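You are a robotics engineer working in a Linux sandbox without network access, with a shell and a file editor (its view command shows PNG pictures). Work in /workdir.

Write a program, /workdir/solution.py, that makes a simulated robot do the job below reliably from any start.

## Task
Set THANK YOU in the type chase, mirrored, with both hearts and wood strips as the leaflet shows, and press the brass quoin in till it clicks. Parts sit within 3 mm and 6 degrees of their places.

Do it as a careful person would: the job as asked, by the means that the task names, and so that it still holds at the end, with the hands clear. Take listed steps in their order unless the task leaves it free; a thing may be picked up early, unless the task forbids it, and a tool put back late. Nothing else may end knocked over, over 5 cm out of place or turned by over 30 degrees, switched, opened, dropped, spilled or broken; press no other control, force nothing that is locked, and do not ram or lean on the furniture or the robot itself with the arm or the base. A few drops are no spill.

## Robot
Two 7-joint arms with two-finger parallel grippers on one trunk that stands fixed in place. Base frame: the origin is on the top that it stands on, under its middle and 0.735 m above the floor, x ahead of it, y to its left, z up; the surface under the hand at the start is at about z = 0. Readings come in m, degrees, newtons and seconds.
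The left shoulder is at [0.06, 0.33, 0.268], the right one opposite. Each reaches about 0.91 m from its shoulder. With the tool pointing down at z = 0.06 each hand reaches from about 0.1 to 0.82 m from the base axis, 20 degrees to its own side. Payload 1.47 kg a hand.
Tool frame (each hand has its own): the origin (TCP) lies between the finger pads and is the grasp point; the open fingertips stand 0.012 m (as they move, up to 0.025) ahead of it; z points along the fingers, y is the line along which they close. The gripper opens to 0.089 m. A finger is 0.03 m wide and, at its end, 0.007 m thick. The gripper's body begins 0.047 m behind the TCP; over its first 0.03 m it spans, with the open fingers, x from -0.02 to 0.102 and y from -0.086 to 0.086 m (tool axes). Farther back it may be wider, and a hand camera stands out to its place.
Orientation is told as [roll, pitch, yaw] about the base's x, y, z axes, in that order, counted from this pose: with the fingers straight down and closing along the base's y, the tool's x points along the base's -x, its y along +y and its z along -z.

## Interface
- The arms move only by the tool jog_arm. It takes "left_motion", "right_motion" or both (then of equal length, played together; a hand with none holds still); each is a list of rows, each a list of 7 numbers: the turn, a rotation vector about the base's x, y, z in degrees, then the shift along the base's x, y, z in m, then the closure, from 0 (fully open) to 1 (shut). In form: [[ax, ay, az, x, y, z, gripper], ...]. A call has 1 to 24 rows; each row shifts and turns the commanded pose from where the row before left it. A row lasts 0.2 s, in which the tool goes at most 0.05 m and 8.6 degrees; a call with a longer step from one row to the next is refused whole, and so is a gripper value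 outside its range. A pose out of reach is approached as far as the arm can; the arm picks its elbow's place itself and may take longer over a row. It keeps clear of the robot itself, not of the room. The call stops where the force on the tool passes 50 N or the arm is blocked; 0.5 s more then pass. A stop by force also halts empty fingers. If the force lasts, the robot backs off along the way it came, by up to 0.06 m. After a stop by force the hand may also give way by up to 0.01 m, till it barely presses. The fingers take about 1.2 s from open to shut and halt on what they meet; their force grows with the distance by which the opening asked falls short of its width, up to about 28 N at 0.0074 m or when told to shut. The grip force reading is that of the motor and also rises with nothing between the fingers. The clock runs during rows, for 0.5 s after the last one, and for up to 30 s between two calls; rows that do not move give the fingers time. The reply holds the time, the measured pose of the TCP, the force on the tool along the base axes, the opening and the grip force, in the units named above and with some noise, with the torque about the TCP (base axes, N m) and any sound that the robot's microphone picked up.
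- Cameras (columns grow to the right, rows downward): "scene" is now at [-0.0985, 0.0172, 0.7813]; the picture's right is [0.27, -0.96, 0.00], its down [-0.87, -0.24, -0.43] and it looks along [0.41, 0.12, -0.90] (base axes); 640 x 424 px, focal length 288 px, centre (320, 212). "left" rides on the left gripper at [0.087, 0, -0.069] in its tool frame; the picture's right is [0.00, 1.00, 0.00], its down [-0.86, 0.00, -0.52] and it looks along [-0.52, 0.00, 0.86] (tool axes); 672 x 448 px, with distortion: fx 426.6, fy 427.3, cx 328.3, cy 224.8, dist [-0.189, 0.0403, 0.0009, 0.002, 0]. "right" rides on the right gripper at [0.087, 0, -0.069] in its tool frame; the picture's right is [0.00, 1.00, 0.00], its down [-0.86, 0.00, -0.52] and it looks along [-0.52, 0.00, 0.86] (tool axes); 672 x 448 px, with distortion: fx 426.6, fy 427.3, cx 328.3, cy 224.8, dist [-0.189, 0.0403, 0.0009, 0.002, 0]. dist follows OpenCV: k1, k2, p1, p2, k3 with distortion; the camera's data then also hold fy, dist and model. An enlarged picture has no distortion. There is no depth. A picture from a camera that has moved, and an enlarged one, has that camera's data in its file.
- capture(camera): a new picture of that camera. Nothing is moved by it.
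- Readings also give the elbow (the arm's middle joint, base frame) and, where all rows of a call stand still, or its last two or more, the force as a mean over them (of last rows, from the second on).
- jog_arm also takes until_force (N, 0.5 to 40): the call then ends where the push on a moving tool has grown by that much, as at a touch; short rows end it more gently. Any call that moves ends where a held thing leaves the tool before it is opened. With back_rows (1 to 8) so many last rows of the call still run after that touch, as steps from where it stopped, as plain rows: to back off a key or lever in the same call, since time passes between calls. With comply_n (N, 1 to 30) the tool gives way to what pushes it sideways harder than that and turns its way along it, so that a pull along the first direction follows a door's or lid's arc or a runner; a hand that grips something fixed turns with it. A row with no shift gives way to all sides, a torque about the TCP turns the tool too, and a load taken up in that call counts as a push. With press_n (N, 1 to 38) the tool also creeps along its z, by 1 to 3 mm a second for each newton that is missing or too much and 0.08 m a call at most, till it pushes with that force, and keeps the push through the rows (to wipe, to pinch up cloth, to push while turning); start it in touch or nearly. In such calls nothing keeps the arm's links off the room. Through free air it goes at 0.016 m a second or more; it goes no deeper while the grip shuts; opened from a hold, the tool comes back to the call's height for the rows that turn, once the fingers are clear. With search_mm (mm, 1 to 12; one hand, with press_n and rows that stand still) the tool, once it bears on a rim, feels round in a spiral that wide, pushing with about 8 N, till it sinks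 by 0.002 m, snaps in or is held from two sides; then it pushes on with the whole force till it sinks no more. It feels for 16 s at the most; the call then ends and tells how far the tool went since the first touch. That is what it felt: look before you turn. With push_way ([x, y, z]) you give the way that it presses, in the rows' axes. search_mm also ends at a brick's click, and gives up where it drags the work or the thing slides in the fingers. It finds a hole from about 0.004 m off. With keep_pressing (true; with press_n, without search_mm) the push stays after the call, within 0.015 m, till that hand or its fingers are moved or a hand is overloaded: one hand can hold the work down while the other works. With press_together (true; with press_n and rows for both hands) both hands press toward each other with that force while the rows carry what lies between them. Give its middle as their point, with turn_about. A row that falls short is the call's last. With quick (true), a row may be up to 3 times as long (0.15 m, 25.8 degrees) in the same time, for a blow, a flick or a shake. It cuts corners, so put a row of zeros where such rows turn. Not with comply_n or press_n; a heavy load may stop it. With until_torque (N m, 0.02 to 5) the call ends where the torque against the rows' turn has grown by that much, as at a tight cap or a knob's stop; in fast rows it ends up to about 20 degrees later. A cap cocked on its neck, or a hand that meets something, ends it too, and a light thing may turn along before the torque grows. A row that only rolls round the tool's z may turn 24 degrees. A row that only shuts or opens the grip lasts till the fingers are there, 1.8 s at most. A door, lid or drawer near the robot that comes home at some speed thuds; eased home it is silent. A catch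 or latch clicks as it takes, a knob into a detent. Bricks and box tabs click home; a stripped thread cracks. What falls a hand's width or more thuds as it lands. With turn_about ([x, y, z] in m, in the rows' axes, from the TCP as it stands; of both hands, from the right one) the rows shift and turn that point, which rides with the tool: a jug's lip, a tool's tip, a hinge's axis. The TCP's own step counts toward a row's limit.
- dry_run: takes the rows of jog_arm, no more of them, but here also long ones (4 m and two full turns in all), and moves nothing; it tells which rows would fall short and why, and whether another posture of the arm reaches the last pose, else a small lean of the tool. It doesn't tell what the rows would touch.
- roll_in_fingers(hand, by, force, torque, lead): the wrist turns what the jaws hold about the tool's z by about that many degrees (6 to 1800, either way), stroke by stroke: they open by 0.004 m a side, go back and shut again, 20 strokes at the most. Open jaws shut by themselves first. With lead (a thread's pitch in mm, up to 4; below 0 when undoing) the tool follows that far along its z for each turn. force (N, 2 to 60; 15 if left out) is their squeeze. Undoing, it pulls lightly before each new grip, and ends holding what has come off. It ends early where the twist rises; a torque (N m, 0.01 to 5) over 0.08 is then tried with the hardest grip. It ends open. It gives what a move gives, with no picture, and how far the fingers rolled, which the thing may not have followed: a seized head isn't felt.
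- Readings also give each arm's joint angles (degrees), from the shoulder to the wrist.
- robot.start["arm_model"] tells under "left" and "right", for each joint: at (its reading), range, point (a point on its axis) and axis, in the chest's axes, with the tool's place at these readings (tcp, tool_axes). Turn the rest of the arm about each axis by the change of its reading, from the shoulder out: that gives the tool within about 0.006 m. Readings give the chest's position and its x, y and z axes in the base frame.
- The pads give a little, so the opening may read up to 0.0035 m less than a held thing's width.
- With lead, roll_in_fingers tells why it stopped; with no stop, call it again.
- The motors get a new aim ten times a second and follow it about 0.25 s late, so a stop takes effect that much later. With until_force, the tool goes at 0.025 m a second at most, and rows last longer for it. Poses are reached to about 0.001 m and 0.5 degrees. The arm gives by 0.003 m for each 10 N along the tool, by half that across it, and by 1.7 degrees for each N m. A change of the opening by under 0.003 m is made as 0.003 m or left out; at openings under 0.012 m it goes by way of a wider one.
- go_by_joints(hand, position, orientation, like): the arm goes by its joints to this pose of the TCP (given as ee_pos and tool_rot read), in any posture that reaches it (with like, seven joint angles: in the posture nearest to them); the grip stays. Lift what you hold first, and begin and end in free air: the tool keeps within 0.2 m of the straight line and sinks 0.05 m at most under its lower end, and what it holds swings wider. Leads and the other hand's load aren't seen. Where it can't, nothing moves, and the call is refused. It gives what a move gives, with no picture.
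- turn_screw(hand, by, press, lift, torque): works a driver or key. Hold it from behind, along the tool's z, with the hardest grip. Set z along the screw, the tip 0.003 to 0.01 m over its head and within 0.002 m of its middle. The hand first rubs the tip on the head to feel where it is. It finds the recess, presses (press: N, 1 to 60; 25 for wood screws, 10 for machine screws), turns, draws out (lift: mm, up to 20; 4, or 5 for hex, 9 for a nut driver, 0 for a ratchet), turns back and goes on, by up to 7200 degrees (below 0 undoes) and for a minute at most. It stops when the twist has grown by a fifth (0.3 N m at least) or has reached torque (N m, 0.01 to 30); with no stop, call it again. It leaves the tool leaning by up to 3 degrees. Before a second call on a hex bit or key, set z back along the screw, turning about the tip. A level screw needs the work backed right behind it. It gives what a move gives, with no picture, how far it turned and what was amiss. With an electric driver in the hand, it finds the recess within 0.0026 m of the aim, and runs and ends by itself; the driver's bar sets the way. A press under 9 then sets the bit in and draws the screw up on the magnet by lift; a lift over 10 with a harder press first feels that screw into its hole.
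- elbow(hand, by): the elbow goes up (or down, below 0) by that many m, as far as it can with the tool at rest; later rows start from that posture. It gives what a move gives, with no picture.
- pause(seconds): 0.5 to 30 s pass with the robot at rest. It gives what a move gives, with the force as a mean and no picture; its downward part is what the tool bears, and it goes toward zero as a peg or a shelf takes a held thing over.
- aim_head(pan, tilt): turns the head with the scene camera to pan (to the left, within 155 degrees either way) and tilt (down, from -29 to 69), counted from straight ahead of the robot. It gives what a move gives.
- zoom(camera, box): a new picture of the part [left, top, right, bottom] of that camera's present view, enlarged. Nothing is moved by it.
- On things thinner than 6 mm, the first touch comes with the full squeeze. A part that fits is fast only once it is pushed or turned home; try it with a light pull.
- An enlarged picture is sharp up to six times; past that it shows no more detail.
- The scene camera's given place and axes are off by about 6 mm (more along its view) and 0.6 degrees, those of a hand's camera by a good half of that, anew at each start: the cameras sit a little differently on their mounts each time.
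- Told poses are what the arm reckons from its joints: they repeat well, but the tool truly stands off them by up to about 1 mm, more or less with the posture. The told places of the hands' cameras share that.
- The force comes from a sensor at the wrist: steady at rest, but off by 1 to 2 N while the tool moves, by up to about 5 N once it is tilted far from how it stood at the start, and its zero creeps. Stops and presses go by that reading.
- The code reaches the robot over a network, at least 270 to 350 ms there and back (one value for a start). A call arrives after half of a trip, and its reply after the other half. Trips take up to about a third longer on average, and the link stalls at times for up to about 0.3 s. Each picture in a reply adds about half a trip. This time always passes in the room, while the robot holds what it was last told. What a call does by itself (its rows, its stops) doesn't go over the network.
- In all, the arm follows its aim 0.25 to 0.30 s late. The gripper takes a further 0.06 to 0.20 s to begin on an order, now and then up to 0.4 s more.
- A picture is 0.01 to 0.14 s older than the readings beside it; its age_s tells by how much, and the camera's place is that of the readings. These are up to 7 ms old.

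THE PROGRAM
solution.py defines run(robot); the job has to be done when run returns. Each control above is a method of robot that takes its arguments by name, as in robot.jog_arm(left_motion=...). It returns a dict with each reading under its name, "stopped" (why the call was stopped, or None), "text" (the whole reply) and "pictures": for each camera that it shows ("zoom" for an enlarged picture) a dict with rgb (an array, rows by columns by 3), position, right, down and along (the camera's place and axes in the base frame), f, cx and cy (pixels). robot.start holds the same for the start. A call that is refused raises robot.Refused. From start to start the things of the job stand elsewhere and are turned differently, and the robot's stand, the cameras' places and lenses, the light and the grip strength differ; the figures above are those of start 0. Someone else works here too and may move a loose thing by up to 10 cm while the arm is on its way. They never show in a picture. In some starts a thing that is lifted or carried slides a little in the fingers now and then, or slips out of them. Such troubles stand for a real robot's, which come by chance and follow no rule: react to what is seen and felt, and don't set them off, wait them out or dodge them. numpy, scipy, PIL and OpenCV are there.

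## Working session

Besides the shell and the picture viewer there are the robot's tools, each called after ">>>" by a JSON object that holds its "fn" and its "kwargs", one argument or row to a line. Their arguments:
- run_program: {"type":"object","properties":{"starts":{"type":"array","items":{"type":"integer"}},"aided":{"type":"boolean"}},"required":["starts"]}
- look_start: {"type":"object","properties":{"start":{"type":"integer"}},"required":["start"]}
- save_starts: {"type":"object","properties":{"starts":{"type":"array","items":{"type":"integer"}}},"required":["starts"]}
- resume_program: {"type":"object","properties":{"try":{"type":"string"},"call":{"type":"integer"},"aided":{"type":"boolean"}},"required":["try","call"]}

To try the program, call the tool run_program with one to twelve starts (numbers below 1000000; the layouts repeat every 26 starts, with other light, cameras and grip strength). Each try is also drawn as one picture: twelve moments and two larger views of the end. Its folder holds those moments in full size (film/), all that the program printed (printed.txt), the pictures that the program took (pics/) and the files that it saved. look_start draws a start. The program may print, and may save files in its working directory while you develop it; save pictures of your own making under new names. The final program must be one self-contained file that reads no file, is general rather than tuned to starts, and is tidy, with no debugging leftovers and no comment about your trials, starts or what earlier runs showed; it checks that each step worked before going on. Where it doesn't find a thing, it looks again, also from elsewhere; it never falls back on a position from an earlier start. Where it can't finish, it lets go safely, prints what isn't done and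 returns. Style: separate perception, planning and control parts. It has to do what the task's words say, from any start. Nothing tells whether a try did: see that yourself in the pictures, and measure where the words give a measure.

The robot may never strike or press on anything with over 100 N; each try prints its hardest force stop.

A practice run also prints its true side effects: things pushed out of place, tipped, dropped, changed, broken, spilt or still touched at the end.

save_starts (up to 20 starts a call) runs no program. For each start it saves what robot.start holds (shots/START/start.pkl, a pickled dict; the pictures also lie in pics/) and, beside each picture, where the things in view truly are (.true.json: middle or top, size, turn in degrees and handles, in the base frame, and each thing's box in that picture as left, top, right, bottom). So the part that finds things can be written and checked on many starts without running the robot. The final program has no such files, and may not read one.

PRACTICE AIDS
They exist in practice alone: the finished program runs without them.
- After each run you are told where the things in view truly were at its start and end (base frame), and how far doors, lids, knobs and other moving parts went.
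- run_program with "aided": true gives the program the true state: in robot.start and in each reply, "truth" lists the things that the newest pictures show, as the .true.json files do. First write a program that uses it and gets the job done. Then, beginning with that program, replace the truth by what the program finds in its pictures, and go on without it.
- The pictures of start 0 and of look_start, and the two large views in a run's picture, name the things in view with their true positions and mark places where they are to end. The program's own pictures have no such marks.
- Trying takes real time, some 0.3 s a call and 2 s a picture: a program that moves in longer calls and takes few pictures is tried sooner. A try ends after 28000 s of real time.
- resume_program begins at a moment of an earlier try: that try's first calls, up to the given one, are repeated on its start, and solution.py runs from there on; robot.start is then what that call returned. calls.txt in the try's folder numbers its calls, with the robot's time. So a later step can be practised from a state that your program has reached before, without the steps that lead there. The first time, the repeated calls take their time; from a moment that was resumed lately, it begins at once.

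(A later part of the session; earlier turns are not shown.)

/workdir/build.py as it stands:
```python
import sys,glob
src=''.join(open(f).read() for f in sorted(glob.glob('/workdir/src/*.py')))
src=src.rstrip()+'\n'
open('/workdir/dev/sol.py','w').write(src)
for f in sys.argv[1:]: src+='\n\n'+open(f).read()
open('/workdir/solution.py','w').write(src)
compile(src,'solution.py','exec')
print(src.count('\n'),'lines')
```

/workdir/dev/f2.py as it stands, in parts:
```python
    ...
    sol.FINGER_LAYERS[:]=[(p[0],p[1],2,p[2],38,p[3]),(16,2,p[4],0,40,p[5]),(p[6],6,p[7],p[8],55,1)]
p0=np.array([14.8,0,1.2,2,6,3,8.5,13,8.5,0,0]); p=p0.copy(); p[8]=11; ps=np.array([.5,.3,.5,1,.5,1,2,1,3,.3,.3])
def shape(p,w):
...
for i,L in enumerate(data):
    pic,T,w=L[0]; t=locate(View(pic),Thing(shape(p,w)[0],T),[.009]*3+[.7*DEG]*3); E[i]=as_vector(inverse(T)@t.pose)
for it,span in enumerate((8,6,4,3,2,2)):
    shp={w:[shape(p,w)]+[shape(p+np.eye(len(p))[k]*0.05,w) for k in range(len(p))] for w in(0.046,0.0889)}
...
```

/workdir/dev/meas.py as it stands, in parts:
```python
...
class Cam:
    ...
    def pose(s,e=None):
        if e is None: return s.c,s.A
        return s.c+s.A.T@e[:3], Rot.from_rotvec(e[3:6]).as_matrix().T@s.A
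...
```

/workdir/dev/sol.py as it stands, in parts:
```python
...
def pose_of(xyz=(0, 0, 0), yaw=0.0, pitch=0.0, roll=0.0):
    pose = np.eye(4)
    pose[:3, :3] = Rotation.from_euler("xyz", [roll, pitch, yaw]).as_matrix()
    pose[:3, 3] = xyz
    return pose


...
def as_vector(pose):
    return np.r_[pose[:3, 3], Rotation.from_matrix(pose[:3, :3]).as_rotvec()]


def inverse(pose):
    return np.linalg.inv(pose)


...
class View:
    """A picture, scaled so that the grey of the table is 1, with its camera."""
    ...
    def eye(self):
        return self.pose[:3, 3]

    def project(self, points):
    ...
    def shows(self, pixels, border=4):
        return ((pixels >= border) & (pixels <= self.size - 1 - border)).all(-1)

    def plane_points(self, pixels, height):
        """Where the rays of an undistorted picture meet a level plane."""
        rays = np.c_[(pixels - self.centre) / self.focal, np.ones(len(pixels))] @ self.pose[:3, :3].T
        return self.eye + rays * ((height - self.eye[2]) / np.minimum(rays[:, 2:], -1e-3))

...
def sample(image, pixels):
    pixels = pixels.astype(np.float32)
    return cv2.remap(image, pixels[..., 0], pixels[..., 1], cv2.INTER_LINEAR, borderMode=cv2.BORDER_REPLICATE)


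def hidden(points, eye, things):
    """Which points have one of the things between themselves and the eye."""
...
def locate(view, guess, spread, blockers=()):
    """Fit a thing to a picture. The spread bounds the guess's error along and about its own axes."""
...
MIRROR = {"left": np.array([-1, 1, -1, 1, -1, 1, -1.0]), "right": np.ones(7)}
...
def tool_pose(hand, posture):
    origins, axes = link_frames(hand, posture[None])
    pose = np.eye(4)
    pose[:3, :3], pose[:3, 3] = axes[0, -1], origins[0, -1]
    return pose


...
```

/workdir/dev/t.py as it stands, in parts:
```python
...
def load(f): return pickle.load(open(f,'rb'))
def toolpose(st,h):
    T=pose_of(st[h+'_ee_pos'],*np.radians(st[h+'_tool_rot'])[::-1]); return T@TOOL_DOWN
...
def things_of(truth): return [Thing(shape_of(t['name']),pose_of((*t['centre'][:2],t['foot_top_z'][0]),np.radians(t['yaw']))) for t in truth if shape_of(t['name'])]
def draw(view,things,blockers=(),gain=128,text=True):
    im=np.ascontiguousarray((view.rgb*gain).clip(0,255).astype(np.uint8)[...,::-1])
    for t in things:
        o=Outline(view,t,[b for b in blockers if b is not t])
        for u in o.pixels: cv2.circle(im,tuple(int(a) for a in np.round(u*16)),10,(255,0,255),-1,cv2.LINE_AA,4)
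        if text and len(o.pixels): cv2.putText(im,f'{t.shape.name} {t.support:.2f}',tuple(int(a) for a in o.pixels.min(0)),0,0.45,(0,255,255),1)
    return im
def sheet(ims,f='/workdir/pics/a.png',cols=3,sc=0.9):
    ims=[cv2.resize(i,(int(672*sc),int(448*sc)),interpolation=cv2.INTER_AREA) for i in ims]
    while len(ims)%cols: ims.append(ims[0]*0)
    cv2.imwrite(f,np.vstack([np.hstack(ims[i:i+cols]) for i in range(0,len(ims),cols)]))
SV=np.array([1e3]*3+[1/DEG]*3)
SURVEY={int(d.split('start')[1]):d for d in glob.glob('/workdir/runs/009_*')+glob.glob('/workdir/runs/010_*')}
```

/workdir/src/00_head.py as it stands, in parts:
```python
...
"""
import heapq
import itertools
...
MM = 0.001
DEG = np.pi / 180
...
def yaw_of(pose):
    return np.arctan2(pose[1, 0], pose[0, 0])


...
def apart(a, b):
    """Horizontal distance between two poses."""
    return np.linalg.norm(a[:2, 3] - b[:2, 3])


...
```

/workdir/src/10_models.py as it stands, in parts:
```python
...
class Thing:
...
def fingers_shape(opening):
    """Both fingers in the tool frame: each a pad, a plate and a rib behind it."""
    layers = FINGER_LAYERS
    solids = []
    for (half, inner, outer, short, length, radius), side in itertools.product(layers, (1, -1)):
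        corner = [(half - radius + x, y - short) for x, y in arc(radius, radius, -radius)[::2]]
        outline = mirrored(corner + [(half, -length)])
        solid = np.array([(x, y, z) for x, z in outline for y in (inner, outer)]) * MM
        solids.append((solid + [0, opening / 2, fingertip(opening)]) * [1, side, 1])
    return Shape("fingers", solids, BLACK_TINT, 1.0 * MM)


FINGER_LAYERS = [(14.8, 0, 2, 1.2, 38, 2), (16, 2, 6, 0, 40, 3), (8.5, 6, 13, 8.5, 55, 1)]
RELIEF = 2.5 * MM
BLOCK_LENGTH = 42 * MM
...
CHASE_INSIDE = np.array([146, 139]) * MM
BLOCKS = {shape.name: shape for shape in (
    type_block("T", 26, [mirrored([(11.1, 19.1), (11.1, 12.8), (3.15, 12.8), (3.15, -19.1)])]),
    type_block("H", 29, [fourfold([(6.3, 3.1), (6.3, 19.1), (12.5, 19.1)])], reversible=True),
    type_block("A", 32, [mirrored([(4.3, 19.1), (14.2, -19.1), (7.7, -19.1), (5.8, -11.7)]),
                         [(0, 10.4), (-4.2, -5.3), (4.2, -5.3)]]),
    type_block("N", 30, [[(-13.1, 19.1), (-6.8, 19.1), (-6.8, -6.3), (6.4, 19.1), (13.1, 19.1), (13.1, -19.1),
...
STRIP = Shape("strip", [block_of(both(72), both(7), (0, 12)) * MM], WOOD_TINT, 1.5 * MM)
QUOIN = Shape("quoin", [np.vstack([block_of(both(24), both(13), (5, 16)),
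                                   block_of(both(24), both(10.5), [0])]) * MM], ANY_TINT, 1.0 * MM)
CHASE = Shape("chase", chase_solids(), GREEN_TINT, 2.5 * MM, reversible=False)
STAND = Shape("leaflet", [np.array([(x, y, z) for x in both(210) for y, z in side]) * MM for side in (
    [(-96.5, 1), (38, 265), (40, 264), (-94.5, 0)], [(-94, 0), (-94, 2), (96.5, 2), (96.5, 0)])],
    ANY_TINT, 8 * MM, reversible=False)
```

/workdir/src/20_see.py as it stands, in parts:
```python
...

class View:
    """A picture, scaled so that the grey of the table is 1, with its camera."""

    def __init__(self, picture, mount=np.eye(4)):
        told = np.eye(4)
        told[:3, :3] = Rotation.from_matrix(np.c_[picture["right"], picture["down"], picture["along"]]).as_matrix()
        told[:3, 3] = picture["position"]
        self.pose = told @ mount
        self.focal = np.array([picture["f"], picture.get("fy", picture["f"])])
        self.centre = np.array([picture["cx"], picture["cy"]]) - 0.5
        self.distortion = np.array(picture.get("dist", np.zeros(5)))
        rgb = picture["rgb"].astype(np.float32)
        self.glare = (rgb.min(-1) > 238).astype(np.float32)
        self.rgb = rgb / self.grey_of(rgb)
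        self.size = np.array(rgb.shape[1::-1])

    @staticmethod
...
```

View /workdir/pics/a.png

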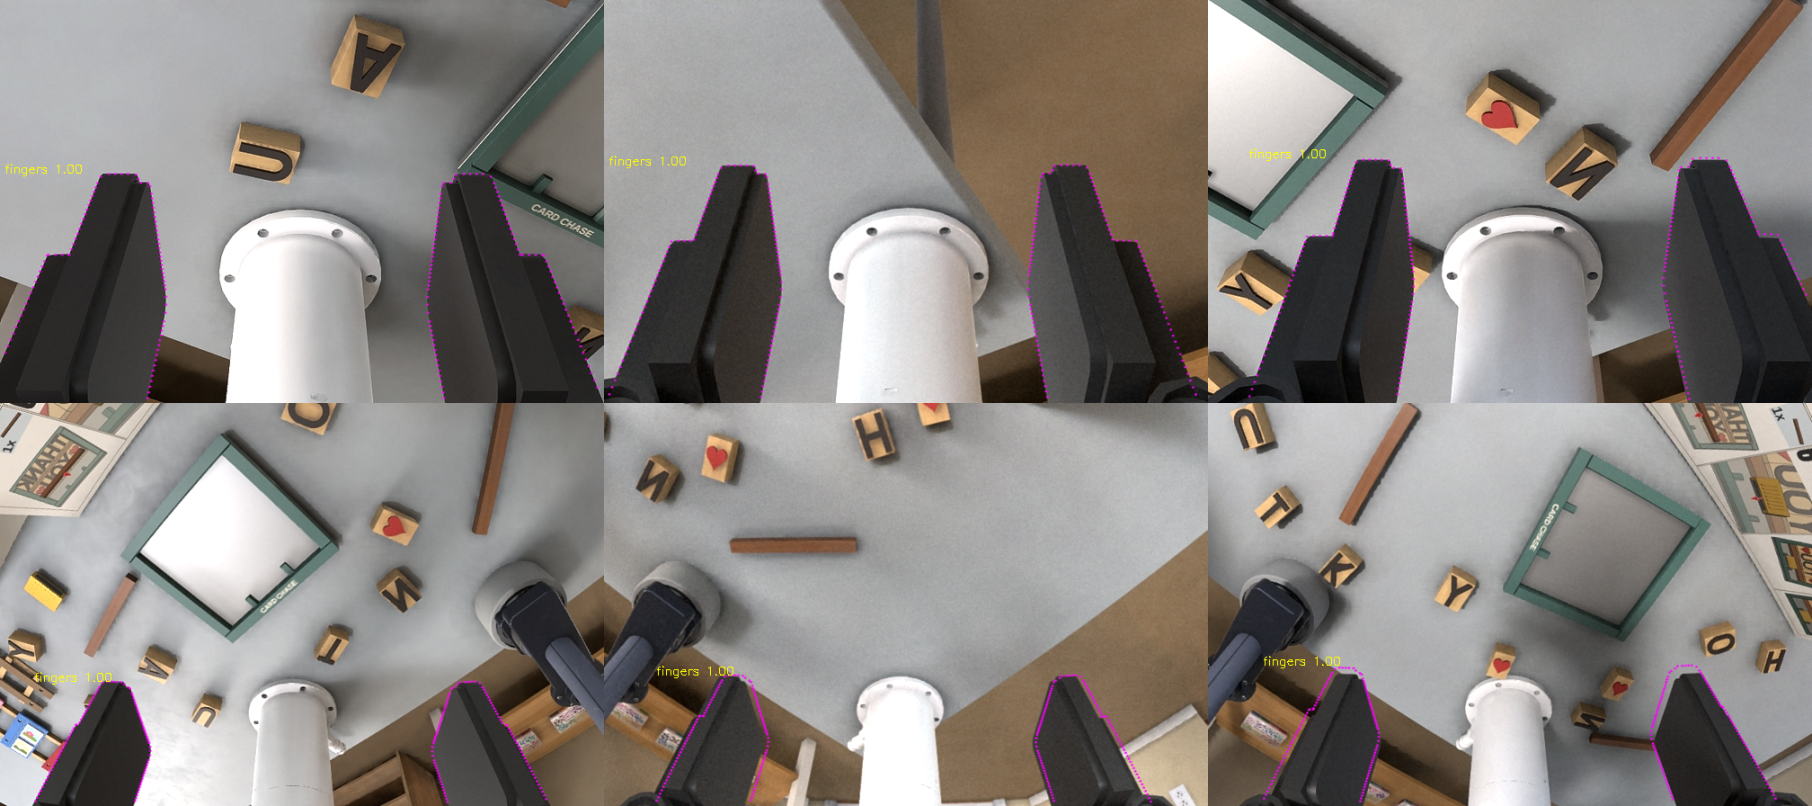

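```bash
cd /workdir/dev && cat > f3.py <<'EOF'
from t import *
for s in(0,1,3):
  for f in sorted(glob.glob(SURVEY[s]+'/*'))[:]:
    if 'high' in f or 'fing' in f:
        h='left' if 'left' in f else 'right'; D=load(f); v=View(D['pic']); T=toolpose(D['state'],h)
        print(s,f[-18:],as_vector(inverse(T)@v.pose)*SV,D['state'][h+'_tool_rot'],D['pic']['f'],D['pic']['cx'],D['pic']['cy'],D['pic']['age_s'],[k for k in D if k not in('state','pic','truth')])
print(D['text'][:900], D['taken'])
EOF
python3 f3.py
```

```text
0 0/006_highleft.pkl [ 86.6   -0.64 -69.26 -24.31 -24.32  87.54] [0.1, -0.3, -69.9] 426.6 328.3 224.8 0.024 ['stopped', 'text', 'taken']
0 0/007_highleft.pkl [ 86.07  -0.32 -68.8  -24.59 -24.4   87.54] [-0.2, 0.0, -150.0] 426.6 328.3 224.8 0.038 ['stopped', 'text', 'taken']
0 0/008_fingleft.pkl [ 85.86   0.06 -69.5  -24.3  -24.38  87.48] [0.0, -0.2, -150.0] 775.8 338.0 85.3 0.032 ['stopped', 'text', '1.82 times; it has an f, cx and cy of its own']
0 0/009_highleft.pkl [ 86.62  -0.07 -69.3  -24.54 -24.32  87.5 ] [0.0, 0.0, 135.0] 426.6 328.3 224.8 0.038 ['stopped', 'text', 'taken']
0 /010_highright.pkl [ 86.51   1.38 -68.95 -24.09 -24.07  87.52] [0.1, -0.3, 70.0] 426.6 328.3 224.8 0.044 ['stopped', 'text', 'taken']
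0 /011_highright.pkl [ 86.18   0.44 -68.3  -24.5  -24.44  87.41] [0.1, 0.0, 149.9] 426.6 328.3 224.8 0.035 ['stopped', 'text', 'taken']
0 /012_fingright.pkl [ 85.87   0.65 -68.4  -24.45 -24.5   87.54] [0.1, 0.0, 150.0] 775.8 338.0 85.3 0.024 ['stopped', 'text', '1.82 times; it has an f, cx and cy of its own']
0 /013_highright.pkl [ 86.05  -1.05 -68.3  -24.41 -24.37  87.47] [-0.1, 0.0, -135.1] 426.6 328.3 224.8 0.037 ['stopped', 'text', 'taken']
1 1/006_highleft.pkl [ 86.46  -0.   -69.05 -24.36 -24.52  87.55] [0.2, 0.1, -69.9] 426.6 328.3 224.8 0.039 ['stopped', 'text', 'taken']
1 1/007_highleft.pkl [ 86.82   0.29 -68.7  -24.38 -24.49  87.56] [0.1, 0.0, -149.9] 426.6 328.3 224.8 0.043 ['stopped', 'text', 'taken']
1 1/008_fingleft.pkl [ 86.98   0.49 -69.   -24.49 -24.39  87.54] [0.0, 0.0, -149.9] 775.8 338.0 85.3 0.045 ['stopped', 'text', '1.82 times; it has an f, cx and cy of its own']
1 1/009_highleft.pkl [ 87.4   -0.73 -69.1  -24.51 -24.28  87.55] [0.0, 0.0, 134.8] 426.6 328.3 224.8 0.037 ['stopped', 'text', 'taken']
1 /010_highright.pkl [ 87.44  -0.58 -68.1  -24.49 -24.3   87.41] [-0.1, -0.2, 69.9] 426.6 328.3 224.8 0.044 ['stopped', 'text', 'taken']
1 /011_highright.pkl [ 87.37   0.1  -68.6  -24.33 -24.31  87.58] [0.1, 0.0, 149.9] 426.6 328.3 224.8 0.038 ['stopped', 'text', 'taken']
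1 /012_fingright.pkl [ 87.42   0.19 -68.7  -24.33 -24.33  87.59] [0.1, 0.0, 149.9] 775.8 338.0 85.3 0.04 ['stopped', 'text', '1.82 times; it has an f, cx and cy of its own']
1 /013_highright.pkl [ 86.43   1.59 -68.85 -24.35 -24.48  87.68] [-0.1, -0.1, -134.9] 426.6 328.3 224.8 0.043 ['stopped', 'text', 'taken']
3 3/006_highleft.pkl [ 87.33   0.02 -69.35 -24.4  -24.41  87.72] [-0.1, 0.1, -70.0] 426.6 328.3 224.8 0.122 ['stopped', 'text', 'taken']
3 3/007_highleft.pkl [ 86.6   -0.9  -69.15 -24.44 -24.34  87.69] [0.0, -0.1, -149.8] 426.6 328.3 224.8 0.117 ['stopped', 'text', 'taken']
3 3/008_fingleft.pkl [ 86.74  -0.93 -69.15 -24.46 -24.38  87.65] [0.0, -0.1, -149.8] 775.8 338.0 85.3 0.103 ['stopped', 'text', '1.82 times; it has an f, cx and cy of its own']
3 3/009_highleft.pkl [ 86.64  -0.72 -68.75 -24.39 -24.4   87.62] [-0.2, -0.1, 135.1] 426.6 328.3 224.8 0.121 ['stopped', 'text', 'taken']
3 /010_highright.pkl [ 85.3    0.71 -68.55 -24.3  -24.37  87.7 ] [0.0, -0.3, 69.9] 426.6 328.3 224.8 0.111 ['stopped', 'text', 'taken']
3 /011_highright.pkl [ 86.33  -0.85 -68.7  -24.37 -24.41  87.61] [0.2, 0.2, 150.0] 426.6 328.3 224.8 0.121 ['stopped', 'text', 'taken']
3 /012_fingright.pkl [ 86.33  -0.85 -68.5  -24.37 -24.4   87.61] [0.2, 0.2, 150.0] 775.8 338.0 85.3 0.106 ['stopped', 'text', '1.82 times; it has an f, cx and cy of its own']
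3 /013_highright.pkl [ 87.38  -0.05 -68.45 -24.31 -24.46  87.66] [0.2, 0.1, -135.1] 426.6 328.3 224.8 0.103 ['stopped', 'text', 'taken']
taken 
```

```bash
cd /workdir/dev && cat > f3.py <<'EOF'
from t import *
N=np.eye(4); N[:3,:3]=np.c_[[0,1,0],[-.857,0,-.515],[-.515,0,.857]]; N[:3,3]=[.087,0,-.069]
for f in sorted(glob.glob('../runs/005_start0/*.pkl')+glob.glob('../runs/006_start0/*.pkl'))[:60]:
    if 'scene' in f: continue
    h='left' if 'left' in f else 'right'; D=load(f); v=View(D['pic']); T=toolpose(D['state'],h); C=v.pose@inverse(N)
    q=np.radians(D['state'][h+'_joint angles'])*MIRROR[h]; K=tool_pose(h,q)
    rv=lambda A,B:np.degrees(Rotation.from_matrix(A[:3,:3]@B[:3,:3].T).as_rotvec())
    print(f[-22:-4].ljust(18),(T[:3,3]*1e3).round(1),D['state'][h+'_tool_rot'],'cam-tool',(C[:3,3]-T[:3,3])*1e3,rv(C,T),'fk-tool',(K[:3,3]-T[:3,3])*1e3)
EOF
python3 f3.py | cut -c1-170
```

```text
t0/000_chase_right [280.1 199.7 160.9] [0.0, 0.0, 0.0] cam-tool [-0.89 -0.04 -0.89] [ 0.04 -0.08  0.07] fk-tool [-0.5  -0.14 -0.42]
0/001_chase_zright [280.1 199.7 160.9] [0.0, 0.0, 0.0] cam-tool [-0.98 -0.01 -0.68] [ 0.05 -0.09  0.08] fk-tool [-0.5  -0.14 -0.42]
002_chasetop_right [298.6 199.6 149.2] [0.2, 31.3, 0.3] cam-tool [ 0.09 -0.04 -0.7 ] [ 0.04 -0.11  0.06] fk-tool [-0.69  0.16 -0.39]
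t0/003_chase_right [280.8 200.4  69.8] [0.0, -0.3, -0.2] cam-tool [-0.78  0.36 -0.17] [ 0.04 -0.12  0.07] fk-tool [0.22 0.02 0.13]
t0/004_chase_right [230.  200.1  50.8] [-0.1, -0.2, -0.1] cam-tool [-0.37  0.34 -0.41] [ 0.13 -0.06  0.04] fk-tool [-0.22  0.28 -0.39]
t0/005_chase_right [250.1 200.8  59.8] [0.0, 0.0, 80.0] cam-tool [-0.73 -0.16 -0.11] [ 0.2  -0.01  0.04] fk-tool [-0.32 -0.07 -0.3 ]
t0/006_chase_right [244.1 199.9  59.5] [-0.1, 0.4, 107.8] cam-tool [-0.75  0.5  -0.34] [0.25 0.02 0.06] fk-tool [ 0.82 -0.37 -0.87]
0/007_chase_zright [244.1 199.9  59.5] [-0.1, 0.4, 107.8] cam-tool [-0.77  0.5  -0.34] [0.26 0.03 0.07] fk-tool [ 0.82 -0.37 -0.87]
t0/008_heart_right [184.5  53.4  99.9] [0.3, -0.2, -0.2] cam-tool [-0.39  0.67 -0.23] [-0.03 -0.05  0.17] fk-tool [-0.82  0.3   0.08]
0/009_heart_zright [184.5  53.4  99.9] [0.3, -0.2, -0.2] cam-tool [-0.31  0.8  -0.26] [-0.05 -0.03  0.2 ] fk-tool [-0.82  0.3   0.08]
rt0/010_grip_right [185.   53.   99.9] [0.2, -0.1, -0.1] cam-tool [-0.29  0.12 -0.34] [ 0.06 -0.14  0.1 ] fk-tool [-0.77 -0.11 -0.05]
rt0/011_grip_right [184.9  52.9  99.8] [0.2, -0.1, 0.0] cam-tool [-0.19  0.23 -0.34] [ 0.06 -0.14  0.01] fk-tool [-0.67 -0.01  0.05]
rt0/012_grip_right [184.9  52.9  99.8] [0.2, -0.1, 0.0] cam-tool [-0.19  0.22 -0.34] [ 0.06 -0.14  0.01] fk-tool [-0.25 -0.1  -0.64]
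rt0/013_grip_right [185.   52.9 100.7] [0.2, -0.1, 0.0] cam-tool [-0.4   0.31 -0.25] [ 0.04 -0.14  0.01] fk-tool [-0.07  0.03 -0.04]
rt0/014_quoin_left [410.4 405.   69.5] [0.0, 0.0, -0.1] cam-tool [-0.39 -0.26  0.33] [ 0.12 -0.16  0.1 ] fk-tool [ 0.33 -0.68  0.03]
t0/015_quoin_zleft [410.4 405.   69.5] [0.0, 0.0, -0.1] cam-tool [-0.59 -0.24  0.34] [ 0.13 -0.17  0.1 ] fk-tool [ 0.33 -0.68  0.03]
rt0/016_quoin_left [423.6 405.5  70.9] [0.2, -0.3, -80.2] cam-tool [-0.79 -0.7   0.19] [0.01 0.15 0.19] fk-tool [ 0.03 -0.32 -0.3 ]
t0/017_quoin_zleft [423.6 405.5  70.9] [0.2, -0.3, -80.2] cam-tool [-0.79 -0.66  0.24] [0.04 0.17 0.2 ] fk-tool [ 0.03 -0.32 -0.3 ]
rt0/018_quoin_left [423.1 404.8  69.2] [0.1, 0.1, 52.4] cam-tool [-0.89  0.65  0.35] [ 0.15 -0.04  0.05] fk-tool [-0.12  0.43  0.13]
t0/019_quoin_zleft [423.1 404.8  69.2] [0.1, 0.1, 52.4] cam-tool [-0.74  0.5   0.35] [ 0.14 -0.04  0.01] fk-tool [-0.12  0.43  0.13]
t0/000_chase_right [280.2 200.5 110.7] [0.0, 0.0, 0.0] cam-tool [-0.49 -0.05 -0.59] [ 0.05 -0.08  0.06] fk-tool [-0.48  0.07 -0.03]
0/001_chase_zright [280.2 200.5 110.7] [0.0, 0.0, 0.0] cam-tool [-0.49 -0.15 -0.69] [ 0.05 -0.08  0.06] fk-tool [-0.48  0.07 -0.03]
/002_corner_zright [280.2 200.5 110.7] [0.0, 0.0, 0.0] cam-tool [-0.49 -0.05 -0.59] [ 0.05 -0.08  0.06] fk-tool [-0.48  0.07 -0.03]
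/003_corner_zright [280.2 200.5 110.7] [0.0, 0.0, 0.0] cam-tool [-0.49 -0.05 -0.69] [ 0.05 -0.08  0.06] fk-tool [-0.48  0.07 -0.03]
/004_corner_zright [280.2 200.5 110.7] [0.0, 0.0, 0.0] cam-tool [-0.49 -0.04 -0.59] [ 0.05 -0.08  0.06] fk-tool [-0.48  0.07 -0.03]
t0/005_chase_right [280.2 199.  109.6] [-0.1, 0.1, -60.3] cam-tool [-0.46 -0.21 -0.47] [-0.07 -0.    0.15] fk-tool [ 0.57 -0.29 -0.74]
0/006_chase_zright [280.2 199.  109.6] [-0.1, 0.1, -60.3] cam-tool [-0.4  -0.28 -0.47] [-0.07  0.    0.19] fk-tool [ 0.57 -0.29 -0.74]
t0/007_chase_right [280.7 200.1 109.5] [-0.1, 0.0, -120.0] cam-tool [-1.1  -0.83 -0.19] [-0.07  0.05  0.21] fk-tool [-0.42  0.58  0.29]
0/008_chase_zright [280.7 200.1 109.5] [-0.1, 0.0, -120.0] cam-tool [-1.05 -0.86 -0.18] [-0.07  0.05  0.25] fk-tool [-0.42  0.58  0.29]
t0/009_chase_right [279.4 200.2 110.4] [0.3, -0.1, 180.0] cam-tool [-1.19  0.25 -0.16] [0.12 0.13 0.15] fk-tool [-0.5   0.28  0.05]
0/010_chase_zright [279.4 200.2 110.4] [0.3, -0.1, 180.0] cam-tool [-1.1   0.08 -0.25] [0.11 0.14 0.19] fk-tool [-0.5   0.28  0.05]
/011_corner_zright [279.4 200.2 110.4] [0.3, -0.1, 180.0] cam-tool [-1.09  0.07 -0.36] [0.11 0.13 0.2 ] fk-tool [-0.5   0.28  0.05]
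/012_corner_zright [279.4 200.2 110.4] [0.3, -0.1, 180.0] cam-tool [-1.09  0.07 -0.26] [0.11 0.13 0.2 ] fk-tool [-0.5   0.28  0.05]
/013_corner_zright [279.4 200.2 110.4] [0.3, -0.1, 180.0] cam-tool [-1.09  0.07 -0.26] [0.11 0.13 0.2 ] fk-tool [-0.5   0.28  0.05]
t0/014_chase_right [279.9 200.  109.4] [-0.3, 0.3, 130.1] cam-tool [-0.97  0.7  -0.05] [0.18 0.31 0.14] fk-tool [-0.72  0.01 -0.81]
0/015_chase_zright [279.9 200.  109.4] [-0.3, 0.3, 130.1] cam-tool [-1.01  0.66 -0.06] [0.18 0.3  0.18] fk-tool [-0.72  0.01 -0.81]
0/016_chase_zright [221.3 200.2  36. ] [0.0, -30.2, -0.3] cam-tool [-0.96  0.29 -0.21] [ 0.01 -0.08  0.13] fk-tool [ 0.79 -0.42 -0.02]
tart0/017_o_zright [369.9  39.3 100.4] [0.1, 0.0, 0.3] cam-tool [-0.15  0.08 -0.51] [ 0.   -0.19 -0.  ] fk-tool [0.35 0.43 0.49]
tart0/018_o_zright [310.   68.7  79.5] [0.0, 0.2, -60.5] cam-tool [-0.73 -0.3   0.03] [-0.26 -0.    0.18] fk-tool [ 0.09 -0.29 -0.3 ]
tart0/019_h_zright [347.  -48.6 100.3] [-0.1, -0.4, 0.2] cam-tool [-0.31  0.1   0.02] [ 0.02 -0.08 -0.07] fk-tool [-0.43 -0.26 -0.33]
tart0/020_h_zright [288.2 -17.7  80.6] [0.0, 0.0, -60.2] cam-tool [-0.82 -0.18 -0.8 ] [-0.03  0.03  0.21] fk-tool [ 0.35 -0.04 -0.45]
0/021_heart_zright [409.3 -64.5  99.9] [0.1, 0.5, 0.2] cam-tool [-0.7   0.48 -0.33] [ 0.02 -0.16 -0.04] fk-tool [-0.61  0.25 -0.32]
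0/022_heart_zright [348.6 -33.8  79.5] [0.1, -0.1, -59.9] cam-tool [-0.37  0.01 -0.5 ] [-0.03 -0.02  0.23] fk-tool [ 0.19  0.73 -0.06]
tart0/023_n_zright [146.7  78.6 100.6] [-0.1, 0.2, -149.9] cam-tool [-1.82 -0.46 -0.37] [0.01 0.2  0.2 ] fk-tool [ 0.21 -0.12 -0.42]
tart0/024_n_zright [127.1  58.7  99.2] [-0.2, -0.2, 130.1] cam-tool [-1.28  0.45  0.12] [0.14 0.17 0.22] fk-tool [-0.32  0.29  0.08]
tart0/025_t_zright [157.7 186.8 100.6] [0.0, 0.0, -149.9] cam-tool [-1.19 -0.16 -0.12] [-0.03  0.13  0.06] fk-tool [-0.19 -0.05 -0.39]
tart0/026_t_zright [124.9 166.8  99.4] [0.3, 0.0, 129.7] cam-tool [-1.08  0.47  0.02] [0.19 0.11 0.08] fk-tool [-0.43  0.08  0.28]
0/027_wood2_zright [159.8 -60.4  99.6] [0.0, 0.1, -130.0] cam-tool [-1.19  0.32  0.06] [-0.01  0.22  0.11] fk-tool [-0.06  0.87  0.39]
0/028_wood2_zright [200.7 -59.5  99.9] [-0.2, -0.4, -50.0] cam-tool [-0.53 -0.35 -0.32] [ 0.01 -0.1  -0.08] fk-tool [-0.22  0.08 -0.23]
start0/029_y_zleft [447.5 513.5 100.5] [0.1, -0.1, 0.0] cam-tool [-0.21  0.05  0.11] [ 0.01 -0.04  0.02] fk-tool [-0.07  0.71 -0.04]
start0/030_y_zleft [389.1 541.1  79.3] [-0.1, -0.1, -59.7] cam-tool [-0.34 -0.57  0.19] [-0.02 -0.03  0.05] fk-tool [0.29 0.06 0.18]
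start0/031_k_zleft [310.2 525.5 100. ] [0.0, -0.2, 0.0] cam-tool [-0.19  0.45  0.27] [ 0.05 -0.05 -0.08] fk-tool [-0.29 -0.49 -0.57]
start0/032_k_zleft [250.  556.2  80.2] [-0.2, 0.1, -60.3] cam-tool [-0.36 -0.63  0.01] [-0.02 -0.05  0.25] fk-tool [ 0.08  0.01 -0.41]
start0/033_a_zleft [281.1 433.4 100.5] [-0.1, 0.0, -159.9] cam-tool [-1.   -0.85  0.12] [-0.17  0.17  0.11] fk-tool [ 0.25  0.34 -0.02]
start0/034_a_zleft [302.5 443.3  79.6] [0.2, -0.4, -109.9] cam-tool [-1.03 -0.72  0.24] [-0.02  0.01 -0.11] fk-tool [-0.45 -0.03 -0.54]
start0/035_u_zleft [183.6 452.1 100.1] [-0.1, 0.1, -160.3] cam-tool [-1.46 -0.56  0.38] [0.12 0.21 0.09] fk-tool [ 0.23 -0.12 -0.07]
start0/036_u_zleft [203.8 461.7  79.1] [-0.1, -0.4, -109.6] cam-tool [-1.06 -0.68  0.24] [-0.02  0.01 -0.06] fk-tool [-0.24 -0.16 -0.3 ]
```

```bash
cd /workdir && python3 - <<'EOF'
s=open('src/20_see.py').read()
s=s.replace('''class View:
    """A picture, scaled so that the grey of the table is 1, with its camera."""

    def __init__(self, picture, mount=np.eye(4)):
        told = np.eye(4)
        told[:3, :3] = Rotation.from_matrix(np.c_[picture["right"], picture["down"], picture["along"]]).as_matrix()
        told[:3, 3] = picture["position"]
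        self.pose = told @ mount
''','''def told_camera(picture):
    pose = pose_of(picture["position"])
    pose[:3, :3] = Rotation.from_matrix(np.c_[picture["right"], picture["down"], picture["along"]]).as_matrix()
    return pose


class View:
    """A picture, scaled so that the grey of the table is 1, with its camera."""

    def __init__(self, picture, camera_pose):
        self.pose = camera_pose
''')
open('src/20_see.py','w').write(s)
s=open('dev/t.py').read()
s+='''NOM=np.eye(4); NOM[:3,:3]=Rotation.from_matrix(np.c_[[0,1,0],[-.857,0,-.515],[-.515,0,.857]]).as_matrix(); NOM[:3,3]=[.087,0,-.069]
def sview(pic): return View(pic,told_camera(pic))
'''
open('dev/t.py','w').write(s)
s=open('dev/f2.py').read()
s=s.replace('View(pic)','View(pic,T@NOM)').replace("p=p0.copy(); p[8]=11","p0=np.array([14.7,0,1.2,2.8,7,3.5,8,14,11,0,0]); p=p0.copy()").replace("(8,6,4,3,2,2)","(4,3,3,2,2,2,2)")
open('dev/f2.py','w').write(s)
EOF
python3 build.py; cd dev; python3 f2.py
```

```text
553 lines
[14.63  0.07  1.06  2.63  7.    3.54  7.73 14.06 10.54 -0.3  -0.1 ] sup 0.83 0.48 med 0.4
[14.62  0.08  1.03  2.6   7.01  3.47  7.7  14.08 10.45 -0.31 -0.1 ] sup 0.83 0.74 med 0.34
[14.62  0.08  1.03  2.61  7.01  3.47  7.7  14.08 10.44 -0.32 -0.1 ] sup 0.82 0.75 med 0.33
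[14.6   0.08  1.01  2.56  7.02  3.43  7.71 14.09 10.41 -0.33 -0.1 ] sup 0.82 0.76 med 0.28
[14.6   0.08  1.01  2.56  7.02  3.42  7.7  14.09 10.4  -0.33 -0.1 ] sup 0.81 0.73 med 0.27
[14.6   0.08  1.01  2.58  7.01  3.43  7.69 14.09 10.39 -0.34 -0.1 ] sup 0.8 0.73 med 0.26
[14.6   0.08  1.    2.57  7.02  3.42  7.7  14.09 10.39 -0.34 -0.1 ] sup 0.8 0.73 med 0.26
[ 0.39 -0.35  0.15 -0.06 -0.04  0.05] [2.97 2.37 3.6  0.16 0.12 0.18]
[ 2.78 -1.22 -5.29  0.04  0.01  0.04] [-0.38 -0.64  0.82 -0.15 -0.18 -0.19]
```

```bash
cd /workdir && python3 - <<'EOF'
s=open('src/10_models.py').read()
s=s.replace("FINGER_LAYERS = [(14.8, 0, 2, 1.2, 38, 2), (16, 2, 6, 0, 40, 3), (8.5, 6, 13, 8.5, 55, 1)]\n","")
s=s.replace("    layers = FINGER_LAYERS\n","    layers = [(14.6, 0, 2, 1, 38, 2.6), (16, 2, 6.9, 0, 40, 3.4), (7.7, 6.9, 14, 10.4, 55, 1)]\n")
open('src/10_models.py','w').write(s)
EOF
cat > src/21_find.py <<'EOF'
# =============================================================================
# Perception: finding things
# =============================================================================

ON_TABLE = np.array([4 * MM, 4 * MM, 2 * MM, 0.5 * DEG, 0.5 * DEG, 5 * DEG])
GOOD_SUPPORT = 0.6


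def ramp(value, low, high):
    return ((value - low) / (high - low)).clip(0, 1)


def materials(rgb, glare):
    """Maps of how much each pixel looks like each material."""
    logs = np.log(cv2.GaussianBlur(rgb, (0, 0), 0.6) + 0.03)
    red, yellow = logs[..., 0] - logs[..., 1], logs[..., 1] - logs[..., 2]
    lit = ramp(logs[..., 1], -1.9, -1.5)
    return {
        "wood": ramp(yellow, 0.1, 0.2) * ramp(red, 0.05, 0.12) * ramp(logs[..., 1], -1.0, -0.6),
        "ink": (rgb[..., 1] - 0.6 * rgb[..., 2]),
        "strip": ramp(red, 0.17, 0.28) * ramp(red, 0.7, 0.55) * ramp(yellow, 0.08, 0.16) * ramp(yellow, 0.6, 0.5) * lit,
        "quoin": np.maximum(ramp(yellow - red, 0.2, 0.35) * ramp(red, -0.1, 0) * lit, glare),
        "chase": ramp(-red, 0.07, 0.16) * lit,
    }


class Stencil:
    """A family of shapes drawn from above in every direction, to be matched with a map."""

    def __init__(self, shapes, material, cell, turn_step):
        self.shapes, self.material, self.cell = shapes, material, cell
        self.height = shapes[0].size[2] + (RELIEF / 2 if shapes[0].glyph else -2 * MM)
        rim = 0 if shapes[0].glyph else max(7 * MM, 3 * cell)
        self.half = int(max(np.linalg.norm(s.size[:2] / 2 + rim) for s in shapes) / cell) + 1
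        self.entries, patterns, windows = [], [], []
        for shape in shapes:
            period = np.pi / 2 if shape is CHASE else np.pi if shape.reversible else 2 * np.pi
            for yaw in np.arange(0, period - 1e-6, turn_step):
                half = shape.size[:2] / 2
                outlines = shape.glyph or ([half, CHASE_INSIDE / 2] if shape is CHASE else [half])
                window = self.drawn([half + rim], yaw)
                pattern = self.drawn(outlines, yaw) * (-1 if shape.glyph else 1)
                pattern = (pattern - np.average(pattern, weights=window)) * window
                self.entries.append((shape, yaw))
                patterns.append(pattern / np.linalg.norm(pattern))
                windows.append(window)
        self.patterns, self.windows = np.array(patterns, np.float32).T, np.array(windows, np.float32).T

    def drawn(self, outlines, yaw):
        """Polygons, or rectangles given by their half sizes, filled in."""
        side = 2 * self.half + 1
        polygons = [o if o.ndim == 2 else o * [(1, 1), (1, -1), (-1, -1), (-1, 1)] for o in outlines]
        polygons = [(p @ pose_of(yaw=yaw)[:2, :2].T / self.cell + side / 2) * 6 - 0.5 for p in polygons]
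        canvas = cv2.fillPoly(np.zeros((6 * side, 6 * side), np.float32), [p.round().astype(np.int32) for p in polygons], 1)
        return cv2.resize(canvas, (side, side), interpolation=cv2.INTER_AREA).ravel()

    def matches(self, view, centre, radius, blockers):
        """Likely things around a place, the best first."""
        count = int(radius / self.cell) + self.half
        ticks = np.arange(-count, count + 1) * self.cell
        points = np.stack([*np.meshgrid(centre[0] + ticks, centre[1] + ticks), np.full((len(ticks),) * 2, self.height)], -1)
        pixels = view.project(points)
        blur = max(0.3, 0.35 * self.cell * view.focal[0] / np.linalg.norm(points[count, count] - view.eye))
        shown = view.shows(pixels, 0)
        maps = materials(sample(cv2.GaussianBlur(view.rgb, (0, 0), blur), pixels), sample(view.glare, pixels))
        mask = maps[self.material] * shown
        wide = np.ones((2 * self.half + 1,) * 2, np.uint8)
        mask -= cv2.morphologyEx(mask, cv2.MORPH_OPEN, wide)
        if self.shapes[0].glyph:
            image, likely = maps["ink"] * shown, cv2.blur(mask, (int(0.03 / self.cell),) * 2) > 0.22
        elif self.shapes[0] is CHASE:
            image, likely = mask, (cv2.blur(mask, wide.shape) > 0.05) & (mask < 0.5)
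        else:
            image, likely = mask, cv2.blur(mask, (int(0.01 / self.cell),) * 2) > 0.5
        rows, columns = np.nonzero(likely[self.half:-self.half, self.half:-self.half])
        places = points[rows + self.half, columns + self.half]
        keep = (np.linalg.norm(places[:, :2] - centre[:2], axis=1) < radius) & ~hidden(places, view.eye, blockers)
        rows, columns, places = rows[keep], columns[keep], places[keep]
        patches = np.lib.stride_tricks.sliding_window_view(image.astype(np.float32), wide.shape)
        found = []
        for first in range(0, len(rows), 1000):
            part = slice(first, first + 1000)
            patch = patches[rows[part], columns[part]].reshape(-1, wide.size)
            variance = patch ** 2 @ self.windows - (patch @ self.windows) ** 2 / self.windows.sum(0)
            scores = patch @ self.patterns / np.sqrt(variance.clip(0) + 0.002 * self.windows.sum(0))
            found += [(scores[i, k], k, places[part][i]) for i, k in enumerate(scores.argmax(1)) if scores[i, k] > 0.5]
        things = []
        for score, entry, place in sorted(found, key=lambda match: -match[0]):
            shape, yaw = self.entries[entry]
            thing = Thing(shape, pose_of((*place[:2], 0), yaw), score)
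            near = [t for t in things if apart(t.pose, thing.pose) < 0.4 * shape.size.max()]
            if len(near) < 2 and all(t.shape is not shape and t.support < score + 0.1 for t in near):
                things.append(thing)
        return things


@functools.cache
def stencil_for(shape):
    if shape.glyph:
        first = BLOCKS["T"]
        return Stencil(list(BLOCKS.values()), "wood", 1.5 * MM, 6 * DEG) if shape is first else stencil_for(first)
    cell, turn_step = {STRIP: (3 * MM, 3 * DEG), QUOIN: (2 * MM, 8 * DEG), CHASE: (4 * MM, 3 * DEG)}[shape]
    return Stencil([shape], shape.name, cell, turn_step)


def detect(view, shapes, centre, radius, blockers, spread=ON_TABLE):
    """The things of these shapes' families that lie on the table around a place."""
    fitted = []
    for stencil in {stencil_for(shape) for shape in shapes}:
        for match in stencil.matches(view, centre, radius, blockers):
            turns = np.arange(4) * np.pi / 2 if match.shape is CHASE else [0]
            roughness = [1.8, 1.8, 1, 1, 1, 1] if match.shape is CHASE else 1
            for turn in turns:
                guess = Thing(match.shape, match.pose @ pose_of(yaw=turn))
                thing = locate(view, guess, spread * roughness, blockers)
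                thing.match = match.support
                if thing.support > GOOD_SUPPORT or DEBUG:
                    fitted.append((thing.support + match.support, thing))
    things = []
    for _, thing in sorted(fitted, key=lambda entry: -entry[0]):
        if all(apart(thing.pose, other.pose) > 0.018 for other in things):
            things.append(thing)
    return things


DEBUG = True
EOF
sed -i 's/^import heapq$/import functools\nimport heapq/' src/00_head.py; python3 build.py; cat > dev/d1.py <<'EOF'
from t import *
ALL=[*BLOCKS.values(),STRIP,QUOIN,CHASE]
def truth(s):
    T={}
    for f in glob.glob(SURVEY[s]+'/*.pkl'):
        for t in load(f)['truth']: T[(t['name'],tuple(t['centre']))]=t
    for t in json.load(open(f'../shots/{s}/pics/000_scene.true.json'))['things']: T[(t['name'],tuple(t['centre']))]=t
    return things_of(T.values())
def views(s,pats=('tile','high')):
    M={}
    for f in sorted(glob.glob(SURVEY[s]+'/*.pkl')):
        if not any(p in f for p in pats): continue
        D=load(f)
        if 'high' in f:
            h='left' if 'left' in f else 'right'; T=toolpose(D['state'],h); fg=fingers_shape(.0889)
            if h not in M: M[h]=inverse(locate(View(D['pic'],NOM),Thing(fg,np.eye(4)),[.01]*3+[.6*DEG]*3).pose)@NOM
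            yield f,View(D['pic'],T@M[h]),[Thing(fg,T)]
        else: yield f,sview(D['pic']),[]
if __name__=='__main__':
  ims=[]; stat=[]
  for s in map(int,sys.argv[1:]):
    TR=truth(s); st=[t for t in TR if t.shape is STAND]
    for f,v,bl in views(s):
        t0=time.time(); c=v.plane_points(v.size[None]/2,0)[0]; sp=ON_TABLE*([1,1,3,1.5,1.5,1] if 'tile' in f else [1,1,1.5,1,1,1])
        R=detect(v,ALL,c,0.42,bl+st,sp); out=[]
        for t in R:
            m=[u for u in TR if u.shape is t.shape and apart(u.pose,t.pose)<0.025]
            dy=(yaw_of(t.pose)-yaw_of(m[0].pose))/DEG if m else 0; per=180 if t.shape.reversible else 360; dy=(dy+per/2)%per-per/2
            ok=bool(m) and abs(dy)<10; stat.append((t.shape.name,ok,t.support,t.match,s,f[-16:-4]))
            out.append(f"{t.shape.name}{'' if ok else '!'}:{t.support:.2f}/{t.match:.2f}")
        if len(sys.argv)<4: print(s,f[-16:-4],round(time.time()-t0,1),' '.join(out))
        ims.append(draw(v,R,bl))
  sheet(ims[:9]); pickle.dump(stat,open('stat.pkl','wb'))
EOF
cd dev; python3 d1.py 1
```

```text
679 lines
1 rt1/001_tile 2.1 U:0.97/0.88 strip:0.96/0.85 T:0.78/0.87 K:0.61/0.65 strip!:0.70/0.53 strip!:0.56/0.56 T!:0.35/0.66 T!:0.34/0.66 T!:0.45/0.54 T!:0.42/0.55 K!:0.36/0.52 T!:0.21/0.65 heart!:0.23/0.62 heart!:0.20/0.60 heart!:0.23/0.57 A!:0.16/0.61 T!:0.16/0.58 heart!:0.11/0.63 Y!:0.15/0.50 heart!:0.11/0.51
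1 rt1/002_tile 2.1 heart:0.91/0.93 strip:0.95/0.87 Y:0.95/0.87 heart:0.89/0.91 K:0.60/0.65 strip!:0.67/0.56 chase:0.51/0.62 strip!:0.54/0.56 T!:0.33/0.67 heart!:0.26/0.63 Y!:0.17/0.70 K!:0.33/0.52 T!:0.13/0.72 T!:0.32/0.50 T!:0.19/0.54 T!:0.14/0.59 T!:0.22/0.51 K!:0.14/0.55
1 rt1/003_tile 6.1 A:1.00/0.85 quoin:0.83/0.94 strip:1.00/0.62 strip!:0.64/0.65 strip!:0.45/0.73 strip!:0.51/0.58 T!:0.45/0.62 T!:0.36/0.71 heart!:0.42/0.62 T!:0.40/0.64 T!:0.44/0.58 T!:0.26/0.72 T!:0.39/0.54 T!:0.39/0.54 T!:0.38/0.53 T!:0.35/0.56 heart!:0.28/0.63 T!:0.39/0.52 T!:0.27/0.61 T!:0.31/0.56 heart!:0.22/0.65 T!:0.28/0.59 T!:0.32/0.55 T!:0.28/0.59 heart!:0.24/0.62 A!:0.26/0.59 heart!:0.25/0.60 heart!:0.20/0.65 T!:0.26/0.58 T!:0.26/0.58 T!:0.20/0.63 T!:0.19/0.65 heart!:0.15/0.68 T!:0.23/0.60 T!:0.23/0.59 strip!:0.30/0.52 heart!:0.21/0.60 heart!:0.15/0.66 T!:0.23/0.58 T!:0.23/0.57 A!:0.25/0.54 heart!:0.21/0.57 T!:0.21/0.57 T!:0.24/0.53 heart!:0.17/0.60 heart!:0.16/0.61 T!:0.20/0.57 heart!:0.16/0.61 heart!:0.19/0.57 A!:0.16/0.61 Y!:0.21/0.55 heart!:0.16/0.60 T!:0.14/0.61 heart!:0.12/0.62 heart!:0.14/0.59 T!:0.16/0.56 T!:0.14/0.56 U!:0.18/0.52 T!:0.11/0.59 T!:0.15/0.52 heart!:0.07/0.53
1 rt1/004_tile 1.7 A:0.99/0.88 H:0.99/0.85 O:0.96/0.87 chase:0.56/0.89 strip:0.92/0.51 strip!:0.66/0.62 heart!:0.32/0.78 heart!:0.25/0.62 T!:0.28/0.55 heart!:0.27/0.54 U!:0.22/0.57 T!:0.20/0.54 T!:0.19/0.51 K!:0.00/0.52
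1 006_highleft 0.7 heart!:0.33/0.65 heart!:0.28/0.67 strip!:0.35/0.57 K!:0.32/0.56 A!:0.27/0.57 heart!:0.14/0.59
1 007_highleft 5.0 A:0.94/0.84 quoin:0.89/0.65 strip:0.74/0.51 strip!:0.52/0.73 strip!:0.44/0.65 strip!:0.31/0.73 T!:0.44/0.57 strip!:0.30/0.71 T!:0.39/0.57 T!:0.38/0.56 T!:0.28/0.64 heart!:0.33/0.58 T!:0.35/0.56 T!:0.27/0.63 T!:0.36/0.54 T!:0.28/0.57 T!:0.26/0.56 heart!:0.18/0.63 heart!:0.19/0.61 A!:0.28/0.52 heart!:0.19/0.60 heart!:0.19/0.61 heart!:0.13/0.66 T!:0.23/0.56 T!:0.28/0.51 T!:0.21/0.58 T!:0.27/0.50 strip!:0.08/0.69 heart!:0.14/0.63 T!:0.19/0.57 U!:0.24/0.52 heart!:0.23/0.53 heart!:0.17/0.58 U!:0.22/0.52 T!:0.23/0.51 T!:0.23/0.50 T!:0.18/0.52 K!:0.15/0.54 heart!:0.16/0.53 T!:0.13/0.55 T!:0.11/0.55 heart!:0.14/0.52 heart!:0.13/0.51 T!:0.11/0.53 heart!:0.07/0.56 K!:0.11/0.52 T!:0.11/0.51 heart!:0.10/0.51
1 009_highleft 4.5 U:0.99/0.88 strip:0.94/0.90 T:1.00/0.82 K:0.90/0.81 Y:0.97/0.68 strip!:0.67/0.57 strip!:0.60/0.61 T!:0.53/0.64 T!:0.43/0.63 T!:0.43/0.62 strip!:0.39/0.64 H!:0.44/0.59 T!:0.41/0.61 T!:0.42/0.59 H!:0.41/0.59 T!:0.29/0.69 T!:0.27/0.63 strip!:0.31/0.59 T!:0.20/0.67 heart!:0.19/0.66 heart!:0.21/0.62 T!:0.17/0.65 T!:0.18/0.62 heart!:0.25/0.54 heart!:0.27/0.52 Y!:0.19/0.56 T!:0.16/0.57 strip!:0.04/0.69 T!:0.19/0.55 heart!:0.17/0.55 T!:0.18/0.54 K!:0.18/0.53 heart!:0.13/0.58 T!:0.19/0.52 T!:0.14/0.54 T!:0.14/0.52 heart!:0.02/0.63 heart!:0.07/0.53 heart!:0.04/0.55 heart!:0.04/0.54 heart!:0.04/0.54
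1 10_highright 2.4 heart:0.98/0.88 H:0.86/0.83 N:0.85/0.81 strip:0.67/0.88 O:0.87/0.63 chase:0.64/0.61 Y!:0.46/0.65 strip!:0.40/0.55 heart!:0.14/0.66 heart!:0.12/0.68 heart!:0.27/0.53 heart!:0.14/0.63 heart!:0.22/0.52 heart!:0.10/0.60 heart!:0.09/0.60 T!:0.19/0.50 heart!:0.13/0.56 K!:0.18/0.51 heart!:0.06/0.56 heart!:0.03/0.58 heart!:0.00/0.53
1 11_highright 2.7 heart:0.98/0.91 heart:0.98/0.90 H:1.00/0.86 strip:0.92/0.91 O:0.94/0.85 N:0.93/0.86 chase:0.82/0.82 strip!:0.77/0.60 strip!:0.47/0.55 heart!:0.26/0.75 strip!:0.46/0.52 heart!:0.26/0.68 heart!:0.26/0.69 heart!:0.26/0.68 H!:0.33/0.55 T!:0.32/0.53 heart!:0.17/0.61 heart!:0.17/0.60 heart!:0.17/0.57 T!:0.19/0.56 heart!:0.13/0.61 heart!:0.12/0.61 T!:0.20/0.53 T!:0.15/0.56 heart!:0.16/0.56 T!:0.18/0.53 heart!:0.09/0.61 heart!:0.09/0.60 heart!:0.08/0.59 heart!:0.09/0.57 heart!:0.10/0.57 heart!:0.12/0.53 heart!:0.08/0.53
1 13_highright 3.6 Y:1.00/0.90 heart:0.99/0.88 T:0.99/0.88 U:0.98/0.86 heart:0.99/0.84 O:0.95/0.85 H:0.94/0.84 K:0.92/0.84 chase!:0.75/0.86 strip:0.85/0.69 strip:0.51/0.96 strip!:0.61/0.61 T!:0.34/0.57 strip!:0.33/0.57 H!:0.24/0.61 H:0.31/0.52 T!:0.17/0.64 T!:0.13/0.66 T!:0.14/0.63 T!:0.19/0.53 K!:0.16/0.54 T!:0.18/0.52 K!:0.14/0.53 heart!:0.02/0.52
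```

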